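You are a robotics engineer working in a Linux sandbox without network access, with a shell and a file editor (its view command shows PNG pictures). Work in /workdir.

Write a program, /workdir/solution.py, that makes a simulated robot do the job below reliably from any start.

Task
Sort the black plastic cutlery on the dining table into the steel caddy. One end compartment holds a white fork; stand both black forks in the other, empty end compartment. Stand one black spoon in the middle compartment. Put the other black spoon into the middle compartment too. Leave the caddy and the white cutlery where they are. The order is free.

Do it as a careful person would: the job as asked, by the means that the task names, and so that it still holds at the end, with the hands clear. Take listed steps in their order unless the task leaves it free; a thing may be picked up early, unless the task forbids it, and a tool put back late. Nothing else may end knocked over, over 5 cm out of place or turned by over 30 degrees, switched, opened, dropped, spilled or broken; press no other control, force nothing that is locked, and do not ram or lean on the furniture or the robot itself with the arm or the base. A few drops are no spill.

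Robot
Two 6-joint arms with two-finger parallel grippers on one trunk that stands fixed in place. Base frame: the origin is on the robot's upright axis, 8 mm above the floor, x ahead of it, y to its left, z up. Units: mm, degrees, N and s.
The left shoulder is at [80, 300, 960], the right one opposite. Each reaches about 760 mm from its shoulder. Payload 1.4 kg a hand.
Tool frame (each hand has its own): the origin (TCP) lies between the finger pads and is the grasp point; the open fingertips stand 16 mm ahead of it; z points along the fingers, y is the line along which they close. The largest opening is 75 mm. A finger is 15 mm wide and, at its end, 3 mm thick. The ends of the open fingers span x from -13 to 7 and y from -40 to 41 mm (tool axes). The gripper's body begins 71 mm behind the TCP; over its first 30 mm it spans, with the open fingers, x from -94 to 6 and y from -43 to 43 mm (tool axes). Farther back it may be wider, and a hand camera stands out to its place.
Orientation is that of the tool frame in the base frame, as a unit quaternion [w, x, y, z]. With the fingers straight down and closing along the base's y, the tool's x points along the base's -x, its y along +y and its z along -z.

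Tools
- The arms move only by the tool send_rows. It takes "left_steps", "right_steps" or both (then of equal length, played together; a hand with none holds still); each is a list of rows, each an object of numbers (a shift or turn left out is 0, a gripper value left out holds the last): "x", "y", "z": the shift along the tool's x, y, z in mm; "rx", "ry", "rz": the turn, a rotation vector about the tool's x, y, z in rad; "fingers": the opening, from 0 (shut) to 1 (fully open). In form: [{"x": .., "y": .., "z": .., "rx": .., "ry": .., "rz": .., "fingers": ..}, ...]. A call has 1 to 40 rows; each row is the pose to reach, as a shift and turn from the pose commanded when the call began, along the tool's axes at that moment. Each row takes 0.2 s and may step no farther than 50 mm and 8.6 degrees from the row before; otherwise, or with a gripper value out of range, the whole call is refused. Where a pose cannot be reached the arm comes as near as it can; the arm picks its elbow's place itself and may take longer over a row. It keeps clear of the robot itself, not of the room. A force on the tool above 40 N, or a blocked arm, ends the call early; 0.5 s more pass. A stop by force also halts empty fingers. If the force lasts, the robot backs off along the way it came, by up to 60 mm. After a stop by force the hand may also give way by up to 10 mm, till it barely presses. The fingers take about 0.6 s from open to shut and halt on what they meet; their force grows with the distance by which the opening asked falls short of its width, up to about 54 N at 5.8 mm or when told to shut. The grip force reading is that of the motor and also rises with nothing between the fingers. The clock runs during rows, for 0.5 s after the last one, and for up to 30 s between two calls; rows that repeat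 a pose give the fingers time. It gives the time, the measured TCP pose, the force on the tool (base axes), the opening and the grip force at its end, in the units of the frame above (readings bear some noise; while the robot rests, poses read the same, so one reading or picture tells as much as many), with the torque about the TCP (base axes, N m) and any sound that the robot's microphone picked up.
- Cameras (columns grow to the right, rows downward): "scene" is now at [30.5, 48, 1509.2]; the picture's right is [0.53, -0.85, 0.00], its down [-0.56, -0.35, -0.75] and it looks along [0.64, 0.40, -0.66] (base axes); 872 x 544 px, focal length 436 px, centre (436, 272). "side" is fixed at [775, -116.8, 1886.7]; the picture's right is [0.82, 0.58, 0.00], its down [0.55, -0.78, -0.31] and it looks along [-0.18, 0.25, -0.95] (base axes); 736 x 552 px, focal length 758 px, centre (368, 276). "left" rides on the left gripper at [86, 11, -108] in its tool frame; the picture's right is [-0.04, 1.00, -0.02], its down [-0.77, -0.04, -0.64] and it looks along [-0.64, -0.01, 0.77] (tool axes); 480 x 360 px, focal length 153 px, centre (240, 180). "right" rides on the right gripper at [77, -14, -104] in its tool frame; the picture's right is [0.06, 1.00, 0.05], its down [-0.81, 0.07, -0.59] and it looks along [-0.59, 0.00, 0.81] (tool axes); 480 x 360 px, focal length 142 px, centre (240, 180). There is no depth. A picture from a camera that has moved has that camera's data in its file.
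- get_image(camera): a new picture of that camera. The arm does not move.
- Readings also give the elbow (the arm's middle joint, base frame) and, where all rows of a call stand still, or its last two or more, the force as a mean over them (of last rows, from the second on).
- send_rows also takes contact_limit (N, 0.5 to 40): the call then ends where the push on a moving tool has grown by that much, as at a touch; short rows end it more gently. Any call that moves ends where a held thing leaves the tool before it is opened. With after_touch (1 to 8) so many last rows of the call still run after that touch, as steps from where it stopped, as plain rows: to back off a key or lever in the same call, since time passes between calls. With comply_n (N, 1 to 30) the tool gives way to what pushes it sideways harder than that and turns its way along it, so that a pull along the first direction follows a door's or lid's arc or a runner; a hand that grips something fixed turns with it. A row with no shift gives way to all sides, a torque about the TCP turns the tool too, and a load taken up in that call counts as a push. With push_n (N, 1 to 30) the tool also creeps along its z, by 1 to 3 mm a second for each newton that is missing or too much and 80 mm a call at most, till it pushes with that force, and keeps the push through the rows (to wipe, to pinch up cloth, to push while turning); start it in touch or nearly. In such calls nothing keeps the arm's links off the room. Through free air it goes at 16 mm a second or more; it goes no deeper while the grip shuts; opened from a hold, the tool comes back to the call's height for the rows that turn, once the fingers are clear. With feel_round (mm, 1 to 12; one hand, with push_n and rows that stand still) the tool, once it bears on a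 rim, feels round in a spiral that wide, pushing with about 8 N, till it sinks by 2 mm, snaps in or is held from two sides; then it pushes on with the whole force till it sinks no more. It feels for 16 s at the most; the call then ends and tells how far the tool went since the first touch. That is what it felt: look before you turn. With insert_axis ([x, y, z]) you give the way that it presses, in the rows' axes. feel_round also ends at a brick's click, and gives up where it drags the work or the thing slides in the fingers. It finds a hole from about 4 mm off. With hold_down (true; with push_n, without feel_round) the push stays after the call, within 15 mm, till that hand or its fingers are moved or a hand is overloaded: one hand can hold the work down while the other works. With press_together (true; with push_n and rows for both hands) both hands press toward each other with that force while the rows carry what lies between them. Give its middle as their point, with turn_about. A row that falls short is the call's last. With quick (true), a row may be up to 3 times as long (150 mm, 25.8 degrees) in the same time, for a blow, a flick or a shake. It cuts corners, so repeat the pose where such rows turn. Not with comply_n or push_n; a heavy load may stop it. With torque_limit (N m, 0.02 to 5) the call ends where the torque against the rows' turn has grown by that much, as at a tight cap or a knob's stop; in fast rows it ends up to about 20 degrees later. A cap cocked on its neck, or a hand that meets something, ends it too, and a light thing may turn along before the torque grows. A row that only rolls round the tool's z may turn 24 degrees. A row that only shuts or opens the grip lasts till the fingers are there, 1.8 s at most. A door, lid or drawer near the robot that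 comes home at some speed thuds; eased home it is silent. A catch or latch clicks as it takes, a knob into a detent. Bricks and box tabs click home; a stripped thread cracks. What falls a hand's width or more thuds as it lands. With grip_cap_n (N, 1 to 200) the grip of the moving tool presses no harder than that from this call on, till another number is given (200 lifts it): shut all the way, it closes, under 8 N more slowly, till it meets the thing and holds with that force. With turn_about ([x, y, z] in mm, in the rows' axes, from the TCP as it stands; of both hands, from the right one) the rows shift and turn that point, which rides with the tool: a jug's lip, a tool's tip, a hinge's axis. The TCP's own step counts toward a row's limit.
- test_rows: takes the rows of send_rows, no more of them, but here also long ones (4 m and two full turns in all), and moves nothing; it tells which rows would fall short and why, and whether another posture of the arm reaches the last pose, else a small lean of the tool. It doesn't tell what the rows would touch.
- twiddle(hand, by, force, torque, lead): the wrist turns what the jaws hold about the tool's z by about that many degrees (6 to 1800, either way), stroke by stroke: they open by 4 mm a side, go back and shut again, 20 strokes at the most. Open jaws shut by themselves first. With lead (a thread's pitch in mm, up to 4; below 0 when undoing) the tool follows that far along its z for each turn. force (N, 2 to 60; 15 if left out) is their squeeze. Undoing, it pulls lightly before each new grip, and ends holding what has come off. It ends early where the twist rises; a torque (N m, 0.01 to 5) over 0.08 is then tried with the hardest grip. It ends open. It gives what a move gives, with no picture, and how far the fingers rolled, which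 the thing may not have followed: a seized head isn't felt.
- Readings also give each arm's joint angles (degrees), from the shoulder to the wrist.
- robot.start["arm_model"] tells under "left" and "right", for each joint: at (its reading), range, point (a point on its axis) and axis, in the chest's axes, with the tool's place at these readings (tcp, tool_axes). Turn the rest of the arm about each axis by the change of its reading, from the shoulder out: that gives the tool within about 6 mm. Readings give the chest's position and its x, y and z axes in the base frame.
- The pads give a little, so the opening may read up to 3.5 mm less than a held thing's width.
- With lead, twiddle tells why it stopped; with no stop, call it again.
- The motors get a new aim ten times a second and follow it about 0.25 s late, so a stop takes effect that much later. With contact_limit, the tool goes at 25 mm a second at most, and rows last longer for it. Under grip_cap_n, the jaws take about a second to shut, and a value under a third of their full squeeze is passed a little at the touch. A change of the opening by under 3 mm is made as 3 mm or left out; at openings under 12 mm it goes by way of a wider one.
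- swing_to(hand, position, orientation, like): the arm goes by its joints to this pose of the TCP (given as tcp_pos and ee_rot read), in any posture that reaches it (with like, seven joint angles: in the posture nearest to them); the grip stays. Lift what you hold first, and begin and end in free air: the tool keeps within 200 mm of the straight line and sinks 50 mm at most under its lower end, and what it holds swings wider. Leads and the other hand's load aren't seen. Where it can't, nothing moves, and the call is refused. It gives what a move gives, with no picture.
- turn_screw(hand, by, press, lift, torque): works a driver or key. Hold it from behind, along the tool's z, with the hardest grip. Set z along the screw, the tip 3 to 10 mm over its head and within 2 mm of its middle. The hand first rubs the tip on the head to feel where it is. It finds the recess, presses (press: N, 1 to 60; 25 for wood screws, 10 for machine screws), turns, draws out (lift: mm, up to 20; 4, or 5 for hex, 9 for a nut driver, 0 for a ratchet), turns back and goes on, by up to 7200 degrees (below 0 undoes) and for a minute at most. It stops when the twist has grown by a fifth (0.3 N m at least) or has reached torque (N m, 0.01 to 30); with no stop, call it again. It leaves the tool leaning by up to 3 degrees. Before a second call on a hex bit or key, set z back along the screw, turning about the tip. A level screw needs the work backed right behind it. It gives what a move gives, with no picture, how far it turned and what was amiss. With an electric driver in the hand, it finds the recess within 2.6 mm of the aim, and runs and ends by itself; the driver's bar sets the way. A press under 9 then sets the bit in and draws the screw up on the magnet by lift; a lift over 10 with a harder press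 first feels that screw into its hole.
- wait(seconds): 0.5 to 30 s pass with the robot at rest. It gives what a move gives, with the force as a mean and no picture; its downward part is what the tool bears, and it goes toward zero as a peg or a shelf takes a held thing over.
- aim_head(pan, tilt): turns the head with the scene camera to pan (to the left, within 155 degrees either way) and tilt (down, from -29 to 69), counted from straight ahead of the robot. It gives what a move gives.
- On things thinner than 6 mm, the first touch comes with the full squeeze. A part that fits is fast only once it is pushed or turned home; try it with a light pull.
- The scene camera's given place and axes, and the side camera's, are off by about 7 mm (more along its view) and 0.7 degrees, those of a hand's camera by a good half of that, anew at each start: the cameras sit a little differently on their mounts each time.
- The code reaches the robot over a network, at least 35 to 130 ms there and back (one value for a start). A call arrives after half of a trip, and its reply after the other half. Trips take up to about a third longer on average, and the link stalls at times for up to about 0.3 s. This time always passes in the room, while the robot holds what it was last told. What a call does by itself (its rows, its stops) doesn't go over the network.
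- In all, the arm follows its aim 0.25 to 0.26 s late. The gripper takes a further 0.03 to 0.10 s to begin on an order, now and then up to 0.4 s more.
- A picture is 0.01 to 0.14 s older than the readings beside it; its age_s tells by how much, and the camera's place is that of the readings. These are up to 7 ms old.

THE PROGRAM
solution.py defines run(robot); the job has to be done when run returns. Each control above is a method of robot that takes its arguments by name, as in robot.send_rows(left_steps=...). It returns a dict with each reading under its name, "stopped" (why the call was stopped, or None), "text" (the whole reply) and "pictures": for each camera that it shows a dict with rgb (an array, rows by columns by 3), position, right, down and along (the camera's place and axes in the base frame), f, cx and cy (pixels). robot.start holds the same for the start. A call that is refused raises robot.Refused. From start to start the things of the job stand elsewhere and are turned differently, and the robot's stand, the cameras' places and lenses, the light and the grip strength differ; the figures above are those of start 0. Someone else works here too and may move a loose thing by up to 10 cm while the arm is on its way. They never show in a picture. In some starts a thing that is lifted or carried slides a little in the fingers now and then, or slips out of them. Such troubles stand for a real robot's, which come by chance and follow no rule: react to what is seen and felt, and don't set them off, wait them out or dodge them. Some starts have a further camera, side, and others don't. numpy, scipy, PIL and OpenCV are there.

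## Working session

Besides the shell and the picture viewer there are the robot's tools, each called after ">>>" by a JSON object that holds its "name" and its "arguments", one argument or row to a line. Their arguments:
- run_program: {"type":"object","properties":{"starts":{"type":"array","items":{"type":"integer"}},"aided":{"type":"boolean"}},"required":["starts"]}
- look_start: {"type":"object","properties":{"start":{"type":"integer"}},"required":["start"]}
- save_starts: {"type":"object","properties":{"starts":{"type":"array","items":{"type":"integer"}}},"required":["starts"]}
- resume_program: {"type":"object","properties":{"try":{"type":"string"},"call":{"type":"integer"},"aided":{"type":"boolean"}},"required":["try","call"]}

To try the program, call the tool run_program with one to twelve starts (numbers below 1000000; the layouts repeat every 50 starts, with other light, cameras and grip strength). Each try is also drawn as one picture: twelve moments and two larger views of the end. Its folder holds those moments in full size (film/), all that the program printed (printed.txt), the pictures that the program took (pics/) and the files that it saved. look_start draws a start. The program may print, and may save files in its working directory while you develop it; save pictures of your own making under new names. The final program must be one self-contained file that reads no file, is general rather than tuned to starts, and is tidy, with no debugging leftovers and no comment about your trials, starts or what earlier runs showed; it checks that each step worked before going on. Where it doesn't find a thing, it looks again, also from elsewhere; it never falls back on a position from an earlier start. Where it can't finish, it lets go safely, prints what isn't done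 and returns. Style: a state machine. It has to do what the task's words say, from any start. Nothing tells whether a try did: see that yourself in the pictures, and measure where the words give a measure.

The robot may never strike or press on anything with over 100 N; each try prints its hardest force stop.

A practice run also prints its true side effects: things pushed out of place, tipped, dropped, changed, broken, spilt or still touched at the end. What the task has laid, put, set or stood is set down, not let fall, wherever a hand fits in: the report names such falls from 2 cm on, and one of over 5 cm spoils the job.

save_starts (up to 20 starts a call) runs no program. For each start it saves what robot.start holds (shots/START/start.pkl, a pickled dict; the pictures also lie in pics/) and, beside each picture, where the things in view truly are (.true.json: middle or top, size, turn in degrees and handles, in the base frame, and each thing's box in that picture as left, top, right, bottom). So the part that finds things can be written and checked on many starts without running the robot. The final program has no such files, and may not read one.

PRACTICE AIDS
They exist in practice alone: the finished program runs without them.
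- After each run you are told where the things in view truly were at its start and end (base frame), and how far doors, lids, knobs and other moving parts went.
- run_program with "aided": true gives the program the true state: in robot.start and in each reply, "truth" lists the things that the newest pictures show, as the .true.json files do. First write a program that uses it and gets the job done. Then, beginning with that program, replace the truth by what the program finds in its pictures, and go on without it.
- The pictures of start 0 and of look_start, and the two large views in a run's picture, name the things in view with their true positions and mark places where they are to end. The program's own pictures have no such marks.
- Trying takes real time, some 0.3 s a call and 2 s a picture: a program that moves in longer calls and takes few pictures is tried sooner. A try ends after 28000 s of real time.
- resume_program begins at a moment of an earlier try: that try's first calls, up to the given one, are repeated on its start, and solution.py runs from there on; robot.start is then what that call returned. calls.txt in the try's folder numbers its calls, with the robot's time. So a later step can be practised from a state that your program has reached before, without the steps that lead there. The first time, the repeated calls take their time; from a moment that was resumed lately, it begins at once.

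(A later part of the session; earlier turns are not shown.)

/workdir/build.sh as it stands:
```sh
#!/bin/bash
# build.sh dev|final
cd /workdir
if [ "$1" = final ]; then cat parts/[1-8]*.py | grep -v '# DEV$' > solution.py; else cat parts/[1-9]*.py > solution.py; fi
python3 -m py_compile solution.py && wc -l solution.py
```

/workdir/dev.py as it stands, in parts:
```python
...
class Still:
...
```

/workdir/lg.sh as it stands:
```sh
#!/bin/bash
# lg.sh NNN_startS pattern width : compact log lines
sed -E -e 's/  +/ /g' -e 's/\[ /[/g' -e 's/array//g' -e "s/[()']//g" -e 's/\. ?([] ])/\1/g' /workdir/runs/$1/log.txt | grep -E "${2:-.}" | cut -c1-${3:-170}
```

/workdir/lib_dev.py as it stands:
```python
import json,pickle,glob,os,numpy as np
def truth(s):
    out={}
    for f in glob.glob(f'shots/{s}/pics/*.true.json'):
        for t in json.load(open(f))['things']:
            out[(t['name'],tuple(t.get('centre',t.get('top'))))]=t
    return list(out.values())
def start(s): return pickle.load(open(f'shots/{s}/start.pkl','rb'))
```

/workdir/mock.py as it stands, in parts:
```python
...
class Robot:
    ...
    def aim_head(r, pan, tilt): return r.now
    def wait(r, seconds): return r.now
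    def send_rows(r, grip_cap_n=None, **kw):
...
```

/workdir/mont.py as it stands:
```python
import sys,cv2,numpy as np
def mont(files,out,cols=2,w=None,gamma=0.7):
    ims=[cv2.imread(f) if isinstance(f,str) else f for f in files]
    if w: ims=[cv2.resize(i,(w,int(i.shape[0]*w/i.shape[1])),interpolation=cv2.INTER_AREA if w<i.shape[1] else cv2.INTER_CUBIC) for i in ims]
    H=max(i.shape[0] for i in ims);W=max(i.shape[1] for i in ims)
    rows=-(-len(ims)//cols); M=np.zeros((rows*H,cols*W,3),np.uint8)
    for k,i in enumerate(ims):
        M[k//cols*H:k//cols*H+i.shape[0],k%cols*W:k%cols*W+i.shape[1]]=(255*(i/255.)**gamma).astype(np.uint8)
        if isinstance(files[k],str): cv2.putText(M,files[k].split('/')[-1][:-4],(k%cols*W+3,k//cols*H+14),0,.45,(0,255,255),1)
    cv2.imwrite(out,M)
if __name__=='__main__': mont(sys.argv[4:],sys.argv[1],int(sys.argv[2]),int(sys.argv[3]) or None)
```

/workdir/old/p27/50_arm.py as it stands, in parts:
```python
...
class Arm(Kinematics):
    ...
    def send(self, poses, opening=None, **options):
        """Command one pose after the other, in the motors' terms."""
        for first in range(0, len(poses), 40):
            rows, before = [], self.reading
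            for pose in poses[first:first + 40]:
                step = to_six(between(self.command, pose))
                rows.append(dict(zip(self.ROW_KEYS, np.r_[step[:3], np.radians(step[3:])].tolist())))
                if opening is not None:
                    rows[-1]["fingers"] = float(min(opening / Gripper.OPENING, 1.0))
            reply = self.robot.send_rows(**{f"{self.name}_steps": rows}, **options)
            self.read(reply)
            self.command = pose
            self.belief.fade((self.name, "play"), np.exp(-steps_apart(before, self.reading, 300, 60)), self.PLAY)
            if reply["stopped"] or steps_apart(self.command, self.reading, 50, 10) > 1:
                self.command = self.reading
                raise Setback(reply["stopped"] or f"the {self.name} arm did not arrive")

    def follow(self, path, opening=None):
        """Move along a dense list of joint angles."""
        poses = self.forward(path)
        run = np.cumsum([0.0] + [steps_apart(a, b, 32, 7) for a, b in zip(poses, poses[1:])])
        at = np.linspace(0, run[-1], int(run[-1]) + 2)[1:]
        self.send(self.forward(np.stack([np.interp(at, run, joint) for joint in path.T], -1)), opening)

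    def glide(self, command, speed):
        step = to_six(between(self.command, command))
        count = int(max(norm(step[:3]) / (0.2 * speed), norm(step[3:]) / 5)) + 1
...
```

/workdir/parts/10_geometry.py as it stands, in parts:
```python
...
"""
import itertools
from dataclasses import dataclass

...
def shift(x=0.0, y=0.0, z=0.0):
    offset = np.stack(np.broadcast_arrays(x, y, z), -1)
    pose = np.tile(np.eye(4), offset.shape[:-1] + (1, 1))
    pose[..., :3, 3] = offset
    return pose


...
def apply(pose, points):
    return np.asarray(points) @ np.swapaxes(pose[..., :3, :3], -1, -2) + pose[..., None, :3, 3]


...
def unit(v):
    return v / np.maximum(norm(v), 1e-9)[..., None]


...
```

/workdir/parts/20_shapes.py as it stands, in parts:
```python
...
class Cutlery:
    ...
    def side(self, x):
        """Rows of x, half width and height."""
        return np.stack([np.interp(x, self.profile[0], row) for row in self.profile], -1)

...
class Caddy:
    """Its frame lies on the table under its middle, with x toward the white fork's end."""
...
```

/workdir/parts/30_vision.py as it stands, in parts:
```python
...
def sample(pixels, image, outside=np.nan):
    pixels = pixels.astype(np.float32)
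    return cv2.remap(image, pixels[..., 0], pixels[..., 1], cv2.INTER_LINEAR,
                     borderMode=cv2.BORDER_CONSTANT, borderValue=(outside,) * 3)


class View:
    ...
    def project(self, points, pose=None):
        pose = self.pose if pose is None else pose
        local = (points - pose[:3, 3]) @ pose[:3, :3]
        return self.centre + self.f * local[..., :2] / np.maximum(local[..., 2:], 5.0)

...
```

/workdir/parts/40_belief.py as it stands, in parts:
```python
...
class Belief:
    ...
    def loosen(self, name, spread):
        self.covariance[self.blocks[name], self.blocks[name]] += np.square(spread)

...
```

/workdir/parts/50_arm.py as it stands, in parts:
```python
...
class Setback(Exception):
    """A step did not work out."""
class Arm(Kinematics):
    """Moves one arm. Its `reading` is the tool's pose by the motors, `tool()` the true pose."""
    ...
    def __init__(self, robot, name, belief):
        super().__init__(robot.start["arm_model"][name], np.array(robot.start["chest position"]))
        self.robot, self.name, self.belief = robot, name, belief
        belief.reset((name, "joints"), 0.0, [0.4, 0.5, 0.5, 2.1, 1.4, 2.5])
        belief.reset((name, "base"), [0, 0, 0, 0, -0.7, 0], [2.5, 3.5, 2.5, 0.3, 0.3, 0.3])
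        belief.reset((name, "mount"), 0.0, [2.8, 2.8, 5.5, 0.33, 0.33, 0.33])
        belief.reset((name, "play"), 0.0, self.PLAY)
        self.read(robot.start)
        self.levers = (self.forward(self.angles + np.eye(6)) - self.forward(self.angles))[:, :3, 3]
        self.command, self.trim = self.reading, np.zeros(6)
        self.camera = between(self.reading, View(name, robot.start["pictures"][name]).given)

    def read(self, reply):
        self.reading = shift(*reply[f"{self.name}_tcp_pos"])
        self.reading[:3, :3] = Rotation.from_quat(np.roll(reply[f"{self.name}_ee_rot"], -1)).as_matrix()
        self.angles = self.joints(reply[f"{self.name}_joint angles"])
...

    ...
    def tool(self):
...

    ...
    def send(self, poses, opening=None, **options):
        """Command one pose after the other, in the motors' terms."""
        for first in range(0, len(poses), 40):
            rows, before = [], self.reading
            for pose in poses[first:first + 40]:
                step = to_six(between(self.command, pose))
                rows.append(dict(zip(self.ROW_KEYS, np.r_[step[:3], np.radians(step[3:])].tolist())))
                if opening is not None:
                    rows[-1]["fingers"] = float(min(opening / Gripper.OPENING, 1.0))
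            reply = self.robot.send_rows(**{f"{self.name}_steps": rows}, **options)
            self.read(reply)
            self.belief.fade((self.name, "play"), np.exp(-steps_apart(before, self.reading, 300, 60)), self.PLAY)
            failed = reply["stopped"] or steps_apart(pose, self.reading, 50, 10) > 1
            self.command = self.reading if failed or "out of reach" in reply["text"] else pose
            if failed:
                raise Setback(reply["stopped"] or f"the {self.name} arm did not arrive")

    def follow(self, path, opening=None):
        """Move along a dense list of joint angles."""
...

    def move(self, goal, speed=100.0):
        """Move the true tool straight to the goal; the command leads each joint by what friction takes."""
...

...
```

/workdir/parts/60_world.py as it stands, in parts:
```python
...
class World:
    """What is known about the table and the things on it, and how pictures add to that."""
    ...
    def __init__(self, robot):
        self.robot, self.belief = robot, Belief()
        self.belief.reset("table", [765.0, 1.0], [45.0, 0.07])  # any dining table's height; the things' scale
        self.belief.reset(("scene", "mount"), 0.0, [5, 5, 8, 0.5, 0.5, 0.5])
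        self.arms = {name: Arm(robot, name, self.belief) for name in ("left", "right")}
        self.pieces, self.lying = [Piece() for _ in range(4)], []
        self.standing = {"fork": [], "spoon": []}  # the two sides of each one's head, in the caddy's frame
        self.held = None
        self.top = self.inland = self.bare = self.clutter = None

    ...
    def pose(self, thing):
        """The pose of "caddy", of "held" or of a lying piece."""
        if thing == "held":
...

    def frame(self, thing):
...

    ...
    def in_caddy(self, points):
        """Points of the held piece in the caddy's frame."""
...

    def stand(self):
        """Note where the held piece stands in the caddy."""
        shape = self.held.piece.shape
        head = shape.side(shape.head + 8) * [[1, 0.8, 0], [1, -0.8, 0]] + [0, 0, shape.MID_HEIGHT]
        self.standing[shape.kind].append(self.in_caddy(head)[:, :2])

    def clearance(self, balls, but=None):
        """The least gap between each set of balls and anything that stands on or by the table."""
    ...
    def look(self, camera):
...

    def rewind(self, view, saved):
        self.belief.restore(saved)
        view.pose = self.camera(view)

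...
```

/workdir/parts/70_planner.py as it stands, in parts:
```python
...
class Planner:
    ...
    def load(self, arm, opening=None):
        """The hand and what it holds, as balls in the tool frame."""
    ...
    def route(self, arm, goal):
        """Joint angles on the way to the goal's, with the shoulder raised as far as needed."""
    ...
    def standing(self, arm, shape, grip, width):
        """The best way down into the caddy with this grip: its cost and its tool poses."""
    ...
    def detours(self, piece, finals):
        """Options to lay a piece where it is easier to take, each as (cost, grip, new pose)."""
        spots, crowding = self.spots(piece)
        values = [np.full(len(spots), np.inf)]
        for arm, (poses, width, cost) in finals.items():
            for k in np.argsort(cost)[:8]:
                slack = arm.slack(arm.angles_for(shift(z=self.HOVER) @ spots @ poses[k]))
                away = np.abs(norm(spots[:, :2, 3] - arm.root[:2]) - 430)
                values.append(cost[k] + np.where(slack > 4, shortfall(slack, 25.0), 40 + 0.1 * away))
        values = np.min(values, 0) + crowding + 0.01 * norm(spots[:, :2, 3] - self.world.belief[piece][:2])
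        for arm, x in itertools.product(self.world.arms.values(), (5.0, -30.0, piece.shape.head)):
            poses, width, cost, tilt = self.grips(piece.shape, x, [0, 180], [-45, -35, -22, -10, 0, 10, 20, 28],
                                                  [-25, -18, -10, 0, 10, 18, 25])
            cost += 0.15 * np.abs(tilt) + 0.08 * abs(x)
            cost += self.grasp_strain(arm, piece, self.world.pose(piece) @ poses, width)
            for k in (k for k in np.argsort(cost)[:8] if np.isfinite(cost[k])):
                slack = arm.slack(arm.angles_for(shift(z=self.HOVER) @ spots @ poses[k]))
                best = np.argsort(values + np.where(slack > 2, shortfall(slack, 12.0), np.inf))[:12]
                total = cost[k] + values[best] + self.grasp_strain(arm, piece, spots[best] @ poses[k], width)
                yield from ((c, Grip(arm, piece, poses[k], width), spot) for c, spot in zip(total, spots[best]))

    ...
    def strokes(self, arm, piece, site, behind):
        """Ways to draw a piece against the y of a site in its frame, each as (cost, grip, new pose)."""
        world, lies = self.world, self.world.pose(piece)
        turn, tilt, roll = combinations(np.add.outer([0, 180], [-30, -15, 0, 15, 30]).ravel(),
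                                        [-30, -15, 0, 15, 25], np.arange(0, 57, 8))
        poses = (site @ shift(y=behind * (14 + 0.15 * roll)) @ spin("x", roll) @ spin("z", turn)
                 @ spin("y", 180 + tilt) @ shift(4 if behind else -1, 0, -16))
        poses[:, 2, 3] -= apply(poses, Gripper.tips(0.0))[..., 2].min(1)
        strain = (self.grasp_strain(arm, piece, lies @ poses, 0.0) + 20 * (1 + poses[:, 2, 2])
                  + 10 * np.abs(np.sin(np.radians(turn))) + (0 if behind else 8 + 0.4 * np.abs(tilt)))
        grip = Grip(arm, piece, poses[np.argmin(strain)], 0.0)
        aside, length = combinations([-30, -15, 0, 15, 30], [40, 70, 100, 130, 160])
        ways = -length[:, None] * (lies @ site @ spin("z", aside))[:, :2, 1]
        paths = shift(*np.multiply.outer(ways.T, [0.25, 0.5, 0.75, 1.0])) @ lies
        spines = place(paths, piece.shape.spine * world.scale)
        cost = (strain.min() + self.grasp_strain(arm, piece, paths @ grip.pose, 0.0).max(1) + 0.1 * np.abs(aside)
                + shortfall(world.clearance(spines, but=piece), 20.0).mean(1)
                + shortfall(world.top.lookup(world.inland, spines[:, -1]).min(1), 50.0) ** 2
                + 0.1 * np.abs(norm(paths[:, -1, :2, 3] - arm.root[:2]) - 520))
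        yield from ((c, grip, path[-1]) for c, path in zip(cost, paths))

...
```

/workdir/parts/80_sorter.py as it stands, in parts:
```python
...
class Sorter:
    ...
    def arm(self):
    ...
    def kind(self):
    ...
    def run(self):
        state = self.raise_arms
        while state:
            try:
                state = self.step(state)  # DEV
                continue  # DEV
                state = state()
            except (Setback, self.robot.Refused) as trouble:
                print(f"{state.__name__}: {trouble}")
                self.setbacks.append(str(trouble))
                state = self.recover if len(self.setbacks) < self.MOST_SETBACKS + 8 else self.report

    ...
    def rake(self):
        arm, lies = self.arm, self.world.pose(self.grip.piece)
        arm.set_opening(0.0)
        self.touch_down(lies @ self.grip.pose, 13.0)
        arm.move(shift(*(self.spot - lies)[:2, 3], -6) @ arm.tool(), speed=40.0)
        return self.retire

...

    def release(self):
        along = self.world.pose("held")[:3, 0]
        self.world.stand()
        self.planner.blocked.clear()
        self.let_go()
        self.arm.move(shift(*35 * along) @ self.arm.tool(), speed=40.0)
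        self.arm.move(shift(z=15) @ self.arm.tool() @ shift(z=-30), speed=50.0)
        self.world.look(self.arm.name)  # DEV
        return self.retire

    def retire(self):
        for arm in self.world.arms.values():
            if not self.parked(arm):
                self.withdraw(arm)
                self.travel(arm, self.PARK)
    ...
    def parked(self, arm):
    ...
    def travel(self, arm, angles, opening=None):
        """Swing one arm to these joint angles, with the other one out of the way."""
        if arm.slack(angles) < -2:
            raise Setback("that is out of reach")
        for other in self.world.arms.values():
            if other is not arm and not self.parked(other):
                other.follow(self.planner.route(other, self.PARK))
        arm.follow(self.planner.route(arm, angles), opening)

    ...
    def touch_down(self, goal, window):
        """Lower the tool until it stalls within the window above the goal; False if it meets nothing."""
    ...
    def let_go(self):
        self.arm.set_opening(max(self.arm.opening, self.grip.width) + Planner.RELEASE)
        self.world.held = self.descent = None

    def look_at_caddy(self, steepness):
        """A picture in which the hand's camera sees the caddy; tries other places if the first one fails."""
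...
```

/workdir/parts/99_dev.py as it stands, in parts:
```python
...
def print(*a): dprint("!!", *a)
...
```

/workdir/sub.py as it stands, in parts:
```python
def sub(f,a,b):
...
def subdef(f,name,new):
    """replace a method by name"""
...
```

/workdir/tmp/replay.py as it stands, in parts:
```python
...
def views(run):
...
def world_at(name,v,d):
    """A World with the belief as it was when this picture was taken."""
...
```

>>> {"name": "run_program", "arguments": {
  "starts": [22],
  "aided": true
}}

```text
start 22: the program crashed; ended at 36 s after 17 calls; force stops 0; side effects: none; picture: runs/032_start22/film.png
truly, at the start (base frame, mm): plastic fork middle [269.0, -168.0, 698.0], turned -110.0 degrees; left caddy compartment top [484.0, -5.0, 701.0], turned 0.0 degrees; plastic fork middle [354.0, -30.0, 698.0], turned 144.0 degrees; plastic spoon middle [426.0, 240.0, 698.0], turned 76.0 degrees; middle caddy compartment top [536.0, -5.0, 701.0], turned 0.0 degrees; plastic spoon middle [302.0, 114.0, 698.0], turned -62.0 degrees; cutlery caddy middle [536.0, -5.0, 748.0], turned 0.0 degrees; plastic fork middle [589.0, 14.0, 771.0], turned 93.0 degrees; plastic fork middle [505.0, -256.0, 698.0], turned 88.0 degrees; plastic fork middle [522.0, -234.0, 696.0], turned 91.0 degrees; plastic fork middle [537.0, -230.0, 702.0], turned 62.0 degrees; plastic spoon middle [542.0, -263.0, 702.0], turned 63.0 degrees; plastic fork middle [549.0, -229.0, 698.0], turned 84.0 degrees; plastic spoon middle [578.0, -234.0, 702.0], turned 109.0 degrees; plastic spoon middle [592.0, -193.0, 698.0], turned 98.0 degrees; plastic fork middle [575.0, -288.0, 698.0], turned 95.0 degrees
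truly, at the end (base frame, mm): plastic fork middle [269.0, -168.0, 698.0], turned -110.0 degrees; left caddy compartment top [484.0, -5.0, 701.0], turned 0.0 degrees; plastic fork middle [354.0, -30.0, 698.0], turned 144.0 degrees; plastic spoon middle [426.0, 240.0, 698.0], turned 76.0 degrees; middle caddy compartment top [536.0, -5.0, 701.0], turned 0.0 degrees; plastic spoon middle [302.0, 114.0, 698.0], turned -62.0 degrees; lid middle [687.0, 542.0, 871.0], turned -2.0 degrees; soy sauce bottle middle [687.0, 542.0, 784.0], turned -2.0 degrees
[-4.1 -3.7  4.3 -0.4 -1.8  2.6 -1.5 -0.5 -0.5]
base [ 0.2  0.4 -4.9 -0.1  0.   0.7 -0.2 -0.1  0. ] half [-1.8 -2.1 11.5 -0.2 -0.8 -0.4 -0.1 -0.4 -0.4]
base [-1.6 -0.8 -0.8 -0.1 -0.9  1.6 -1.  -0.1  0. ] half [-1.3 -1.8  9.4 -0.2 -0.6 -0.1 -0.3 -0.3 -0.4]
23.4 swing [-0.1 -0.8  0.7 -0.8  0.3  0.4] [] head pan, tilt: [11.8, 67.9]
24.2 swing [-0.1  0.2  1.1 -0.5 -0.4 -0.1] [] head pan, tilt: [11.8, 67.9]
from above [-0.7  0.1 -3.3  0.  -0.1  0.5  0.1  0.1  0. ] half [-1.8 -3.2  7.2 -0.4 -1.1  1.  -0.9 -0.4 -0.3]
29.6 swing [-0.1 -0.5  0.3 -0.5 -0.4 -0.1] [] head pan, tilt: [11.8, 67.9]
30.4 swing [ 0.1  1.  -0.1  0.5  0.6  0.4] [] head pan, tilt: [11.8, 67.9]
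from below [ 1.   0.8 -5.4  0.1  0.4 -0.1  0.3  0.1  0.1] half [-1.4 -2.1 11.5 -0.2 -0.6 -0.7  0.  -0.3 -0.4]
35.6 swing [-0.1 -0.1  0.2 -0.2  0.   0.1] [] head pan, tilt: [11.8, 67.9]
Traceback (most recent call last):
  File "solution.py", line 1537, in run
    swing(a.angles, False); loop('own')
                            ~~~~^^^^^^^
  File "solution.py", line 1527, in loop
    a.send(a.forward(np.array([q + sg * 2, q + sg * 3, q + sg * 3, q + sg * 2, q + sg * 1, q + sg * .5, q, q]))); E.append(err())
    ~~~~~~^^^^^^^^^^^^^^^^^^^^^^^^^^^^^^^^^^^^^^^^^^^^^^^^^^^^^^^^^^^^^^^^^^^^^^^^^^^^^^^^^^^^^^^^^^^^^^^^^^^^^^
  File "solution.py", line 701, in send
    reply = self.robot.send_rows(**{f"{self.name}_steps": rows}, **options)
Refused: row 1 steps farther than a row can; nothing moved
```

```bash
cd /workdir && cat runs/032_start22/printed.txt
```

```text
[-4.1 -3.7  4.3 -0.4 -1.8  2.6 -1.5 -0.5 -0.5]
base [ 0.2  0.4 -4.9 -0.1  0.   0.7 -0.2 -0.1  0. ] half [-1.8 -2.1 11.5 -0.2 -0.8 -0.4 -0.1 -0.4 -0.4]
base [-1.6 -0.8 -0.8 -0.1 -0.9  1.6 -1.  -0.1  0. ] half [-1.3 -1.8  9.4 -0.2 -0.6 -0.1 -0.3 -0.3 -0.4]
23.4 swing [-0.1 -0.8  0.7 -0.8  0.3  0.4] [] head pan, tilt: [11.8, 67.9]
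24.2 swing [-0.1  0.2  1.1 -0.5 -0.4 -0.1] [] head pan, tilt: [11.8, 67.9]
from above [-0.7  0.1 -3.3  0.  -0.1  0.5  0.1  0.1  0. ] half [-1.8 -3.2  7.2 -0.4 -1.1  1.  -0.9 -0.4 -0.3]
29.6 swing [-0.1 -0.5  0.3 -0.5 -0.4 -0.1] [] head pan, tilt: [11.8, 67.9]
30.4 swing [ 0.1  1.  -0.1  0.5  0.6  0.4] [] head pan, tilt: [11.8, 67.9]
from below [ 1.   0.8 -5.4  0.1  0.4 -0.1  0.3  0.1  0.1] half [-1.4 -2.1 11.5 -0.2 -0.6 -0.7  0.  -0.3 -0.4]
35.6 swing [-0.1 -0.1  0.2 -0.2  0.   0.1] [] head pan, tilt: [11.8, 67.9]
Traceback (most recent call last):
  File "solution.py", line 1537, in run
    swing(a.angles, False); loop('own')
                            ~~~~^^^^^^^
  File "solution.py", line 1527, in loop
    a.send(a.forward(np.array([q + sg * 2, q + sg * 3, q + sg * 3, q + sg * 2, q + sg * 1, q + sg * .5, q, q]))); E.append(err())
    ~~~~~~^^^^^^^^^^^^^^^^^^^^^^^^^^^^^^^^^^^^^^^^^^^^^^^^^^^^^^^^^^^^^^^^^^^^^^^^^^^^^^^^^^^^^^^^^^^^^^^^^^^^^^
  File "solution.py", line 701, in send
    reply = self.robot.send_rows(**{f"{self.name}_steps": rows}, **options)
Refused: row 1 steps farther than a row can; nothing moved
```

```bash
cd /workdir && python3 - <<'E'
from dev import *
d=start(15); w=World(Still(d))
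for a in w.arms.values(): print(a.low,a.high,d['arm_model'][a.name]['range'])
for n in (146,159):
    r=pickle.load(open(glob.glob(f'runs/030_start15/fit/{n}_*.pkl')[0],'rb')); print(r['read']['right_joint angles'], [(t['name'],t.get('centre'),t.get('tilt'),t.get('foot_top_z')) for t in r['truth'] if 'fork' in t['name'] and t['centre'][2]>850])
E
bash lg.sh 030_start15 '^ 14[3-6] ' 170
```

```text
[ -71.   -88.    25.8  -88.   -88.  -118. ] [140. 118. 175.  88.  88. 118.] [[-148.0, 173.0], [-88.0, 118.0], [0.0, 0.0], [2.0, 175.0], [-88.0, 88.0], [2.0, 178.0], [-118.0, 118.0]]
[-140.   -88.    25.8  -88.   -88.  -118. ] [ 71. 118. 175.  88.  88. 118.] [[-148.0, 173.0], [-88.0, 118.0], [0.0, 0.0], [2.0, 175.0], [-88.0, 88.0], [2.0, 178.0], [-118.0, 118.0]]
[39.1, 56.1, 0.0, 45.3, -17.6, 133.1, 0.9] [('plastic fork', [700.0, 46.0, 1038.0], 104, [954.0, 1121.0]), ('plastic fork', [838.0, 85.0, 870.0], 69, [789.0, 951.0])]
[40.0, 53.2, 0.0, 72.2, -27.5, 133.4, 9.3] [('plastic fork', [695.0, 42.0, 872.0], 99, [788.0, 957.0]), ('plastic fork', [838.0, 85.0, 870.0], 69, [789.0, 951.0])]
 143 right caddy: ok n72 0.87 sur 0 [778 68.7 357.2] z 781.1 s 1.040 ERR [1 1.7 0.5] 0.2 0.0
 143 right fork0: out of sight
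 143 right held: ok n49 0.84 sur 0 [0.6 -0 0.5 -0.7 1.8 -0.1] ERR [-4.3 -1 3.2] 0.5 -1.9
 144 r n8 tool [673.5 45.3 306] lag [1.7 -1.1 4.1] 0.2 w 24.6 tip [-63.4 -21.8 177.6] 
 145 scene caddy: out of sight
 146 right held: ok n49 0.86 sur 1 [2.2 -0 1.1 -0.8 2.2 -0.4] ERR [-5.7 0.6 0.3] 2.4 -3.1
 145 scene held: out of sight
```

```bash
cd /workdir && python3 - <<'E'
from sub import *
sub(G,"import itertools\n","import contextlib\nimport itertools\n")
sub(A,'''            self.command = self.reading if failed or "out of reach" in reply["text"] else pose
            if failed:
                raise Setback(reply["stopped"] or f"the {self.name} arm did not arrive")
''','''            self.command = pose
            if failed or "out of reach" in reply["text"]:
                self.partner.halt(reply)
                self.halt(reply)
            if failed:
                raise Setback(reply["stopped"] or f"the {self.name} arm did not arrive")

    def halt(self, reply):
        """Command the pose that the arm has got to; after a stop, the command is otherwise not known."""
        self.read(reply)
        self.command, self.trim = self.reading, np.zeros(6)
        position, orientation, like = (reply[f"{self.name}_{key}"] for key in ("tcp_pos", "ee_rot", "joint angles"))
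        with contextlib.suppress(self.robot.Refused):
            self.read(self.robot.swing_to(hand=self.name, position=position, orientation=orientation, like=like))
''')
sub(A,"        self.robot, self.name, self.belief = robot, name, belief\n","        self.robot, self.name, self.belief, self.partner = robot, name, belief, None\n")
sub(W,'''        self.arms = {name: Arm(robot, name, self.belief) for name in ("left", "right")}
''','''        left, right = (Arm(robot, name, self.belief) for name in ("left", "right"))
        self.arms, left.partner, right.partner = {"left": left, "right": right}, right, left
''')
sub(S,'''        for other in self.world.arms.values():
            if other is not arm and not self.parked(other):
                other.follow(self.planner.route(other, self.PARK))
''','''        if not self.parked(arm.partner):
            arm.partner.follow(self.planner.route(arm.partner, self.PARK))
''')
sub('mock.py',"    def wait(r, seconds)","    def swing_to(r, hand, **kw): return r.now\n    def wait(r, seconds)")
E
bash build.sh dev; for s in 5 15 29 50 51 66; do ls runs/030_start$s/fit/$(grep -A3 '== release' runs/030_start$s/log.txt | grep -E '^ +[0-9]+ ' | awk 'NR%3==0{printf "%03d\n",$1+1}' | sed -n 3p)_*.jpg; done > tmp/l.txt; python3 mont.py tmp/m.png 3 640 $(cat tmp/l.txt)
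```

```text
1644 solution.py
```

View /workdir/tmp/m.png

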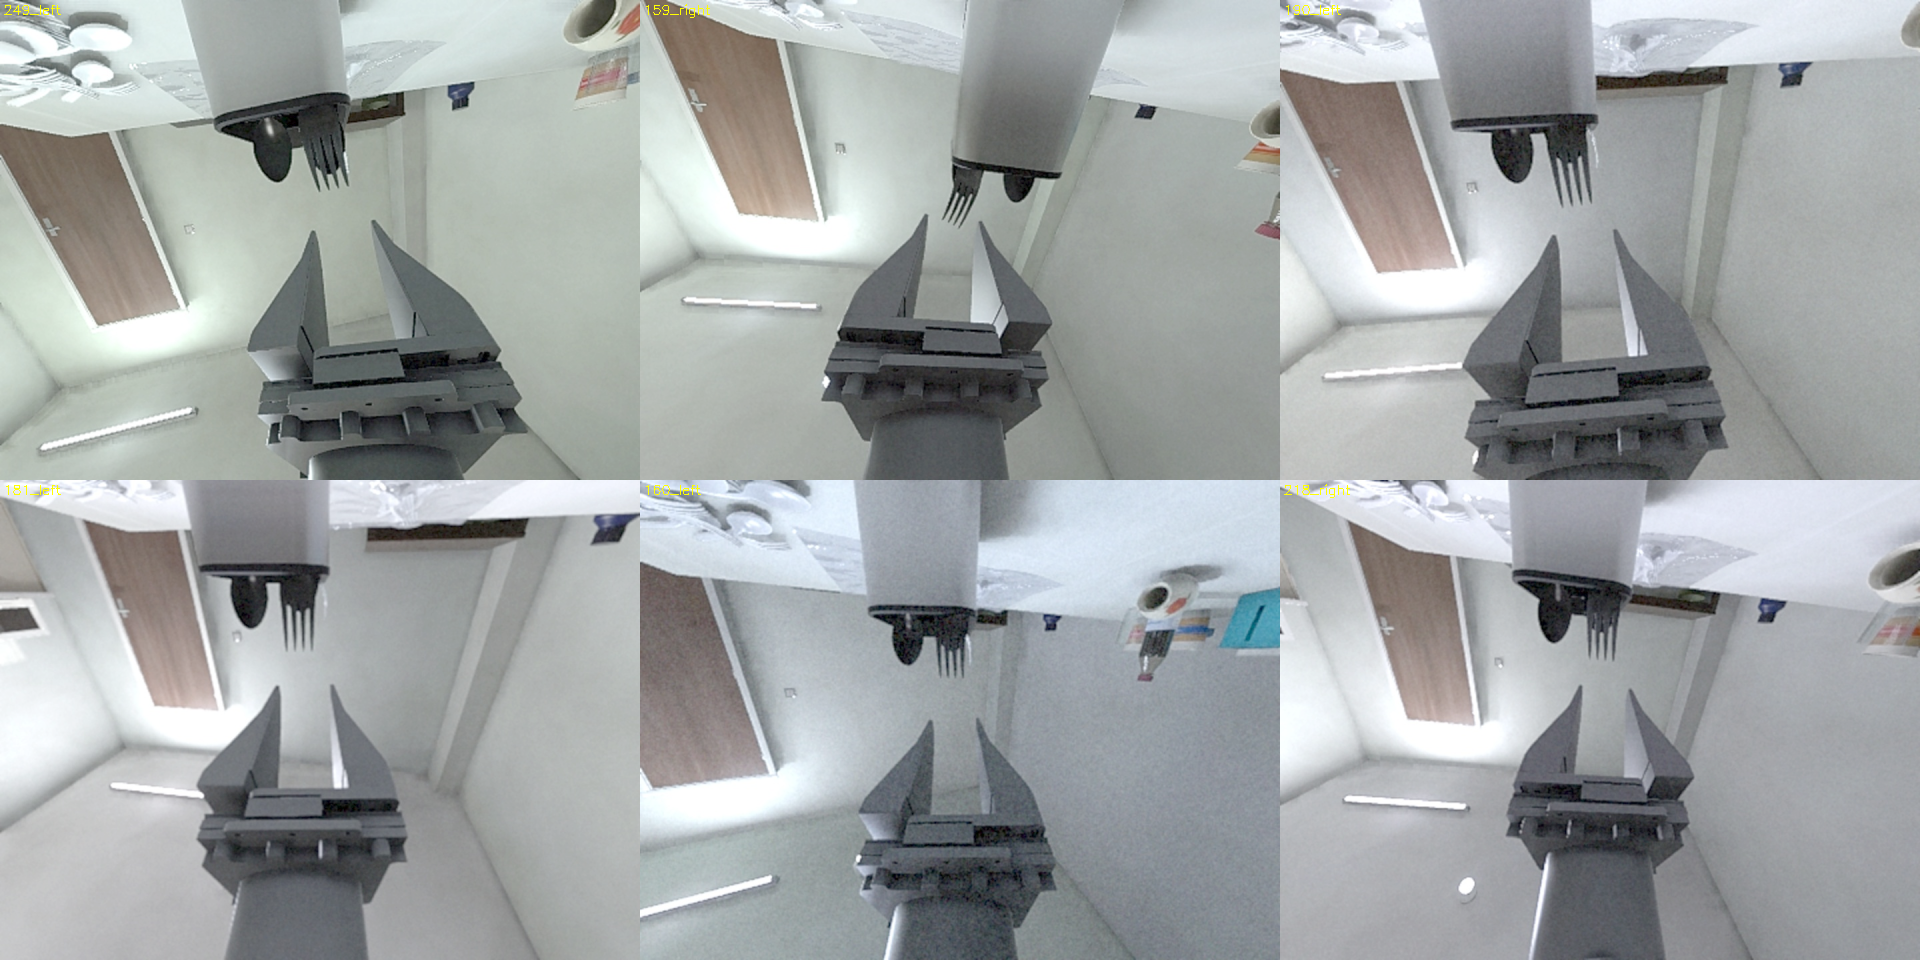

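```bash
cd /workdir && cat > tmp/t_head.py <<'E'
import sys; sys.path[:0]=['.','tmp']
from replay import *
R=[]
for run in sorted(os.path.basename(p) for g in sys.argv[1:] for p in glob.glob(f'runs/{g}_*')):
    log=open(f'runs/{run}/log.txt').read()
    N=[int(re.findall(r'^ +(\d+) \w n',b.split('==')[0],re.M)[-1])+1 for b in log.split('== release')[1:]]
    prev={'fork':0,'spoon':0}; out=[]
    for n,v,d in views(run):
        if n not in N: continue
        w=world_at(run,v,d); kind=[k for k in prev if len(w.standing[k])>prev[k]][0]; prev[kind]+=1
        head=w.standing[kind][-1]; r=[]
        for zs in ((131,135,139),(175,179,183)):
            across=head.mean(0)+np.arange(-30,31,2.)[:,None]*unit(head[0]-head[1])
            pts=np.array([[(*p,z) for z in zs] for p in across])
            t=sample(v.project(apply(w.frame('caddy'),pts)),v.gray,255.)/np.percentile(v.gray,90)
            r.append(t.max(1).min())
        out.append(f'{kind[0]} {r[0]:.2f}/{r[1]:.2f}')
    print(run,*out)
E
python3 tmp/t_head.py 028 030
```

```text
028_start10 s 0.04/0.71 s 0.01/0.71 f 0.06/0.69 f 0.04/0.63
028_start15 s 0.04/0.62 s 0.06/0.23 f 0.02/0.32 f 0.05/0.59
028_start17 s 0.01/0.44 s 0.03/0.45 f 0.05/0.44 f 0.04/0.43
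028_start18 s 0.11/0.50 s 0.03/0.27 f 0.02/0.58 f 0.04/0.59
028_start19 s 0.02/0.36 s 0.03/0.39 f 0.03/0.39 f 0.04/0.37
028_start21 s 0.04/0.55 s 0.03/0.52 f 0.04/0.48 f 0.03/0.48
028_start22 s 0.02/0.50 s 0.01/0.49 f 0.04/0.45 f 0.04/0.42
028_start23 s 0.03/0.51 s 0.03/0.50 f 0.03/0.51 f 0.05/0.47
028_start25 s 0.01/0.45 f 0.08/0.43 f 0.05/0.44
028_start27 s 0.02/0.41 s 0.02/0.44 f 0.03/0.39 f 0.03/0.39
028_start28 s 0.02/0.48 s 0.04/0.54 f 0.09/0.53 f 0.05/0.51
028_start29 s 0.16/0.57 s 0.27/0.14 f 0.05/0.21 f 0.03/0.51
030_start15 s 0.03/0.62 s 0.02/0.56 f 0.08/0.30 f 0.04/0.61
030_start20 s 0.19/0.80 s 0.04/0.79 f 0.04/0.76
030_start25 s 0.02/0.43 s 0.04/0.55 f 0.03/0.44 f 0.05/0.53
030_start27 s 0.02/0.41 s 0.01/0.45 f 0.04/0.40 f 0.03/0.40
030_start29 s 0.26/0.60 s 0.01/0.57 f 0.04/0.53 f 0.06/0.51
030_start5 s 0.07/0.65 s 0.10/0.63 f 0.06/0.58 f 0.07/0.64
030_start50 s 0.01/0.63 s 0.02/0.63 f 0.04/0.62 f 0.03/0.64
030_start51 s 0.05/0.48 s 0.01/0.45 f 0.04/0.44 f 0.05/0.45
030_start53 s 0.05/0.57 s 0.04/0.53 f 0.03/0.51 f 0.03/0.54
030_start63 s 0.01/0.53 s 0.04/0.52 f 0.03/0.63 f 0.04/0.47
030_start66 s 0.01/0.52 s 0.02/0.53 f 0.04/0.50 f 0.04/0.50
030_start74 s 0.02/0.43 s 0.04/0.47 f 0.03/0.38 f 0.02/0.37
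```

```bash
cd /workdir && python3 - <<'E'
from sub import *
sub(W,'''        self.standing[shape.kind].append(self.in_caddy(head)[:, :2])
''','''        self.standing[shape.kind].append(self.in_caddy(head)[:, :2])
        self.belief.loosen("caddy", [1.0, 1.0, 0.4])
''')
sub(W,'''    def rewind(self''','''    def sees_head(self, view, sides):
        """Whether something black stands out of the caddy near these two sides of a head."""
        across = sides.mean(0) + np.outer(np.arange(-30, 31, 2), unit(sides[0] - sides[1]))
        points = apply(self.frame("caddy"), [[(x, y, Caddy.HEIGHT + z) for z in (9, 13, 17)] for x, y in across])
        return sample(view.project(points), view.gray, 255.0).max(1).min() < 0.33 * np.percentile(view.gray, 90)

    def rewind(self''')
subdef(S,'release','''
    def release(self):
        world, arm = self.world, self.arm
        along, heads = world.pose("held")[:3, 0], world.standing[self.kind]
        world.stand()
        self.planner.blocked.clear()
        self.let_go()
        arm.move(shift(*35 * along) @ arm.tool(), speed=40.0)
        arm.move(shift(z=15) @ arm.tool() @ shift(z=-30), speed=50.0)
        if not world.sees_head(world.look(arm.name), heads[-1]):
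            heads.pop()
            raise Setback(f"the {self.kind} is not seen standing in the caddy")
        return self.retire
''')
sub(S,'''        self.world.held = self.descent = None
''','''        self.world.held = self.descent = None
        self.arm.trim = np.zeros(6)
''')
sub(S,"self.touch_down(lies @ self.grip.pose, 13.0)","self.touch_down(lies @ self.grip.pose, 20.0)")
sub(S,"except (Setback, self.robot.Refused)","except (Setback, self.robot.Refused, np.linalg.LinAlgError)")
sub(P,"cost += 0.15 * np.abs(tilt) + 0.08 * abs(x)","cost += (0.1 + 0.5 / max(piece.shape.side(x)[2], 2)) * np.abs(tilt) + 0.08 * abs(x)")
sub(P,"(0 if behind else 8 + 0.4 * np.abs(tilt))","(0 if behind else 0.4 * np.abs(tilt))")
E
bash build.sh dev; (timeout 500 python3 mock.py 20 0.01 2>&1 | tail -3) & (timeout 500 python3 mock.py 3 0.01 2>&1 | tail -3); wait
```

```text
1655 solution.py
3 calls 169 seen 4 left 0 held False
20 calls 245 seen 4 left 0 held False
```

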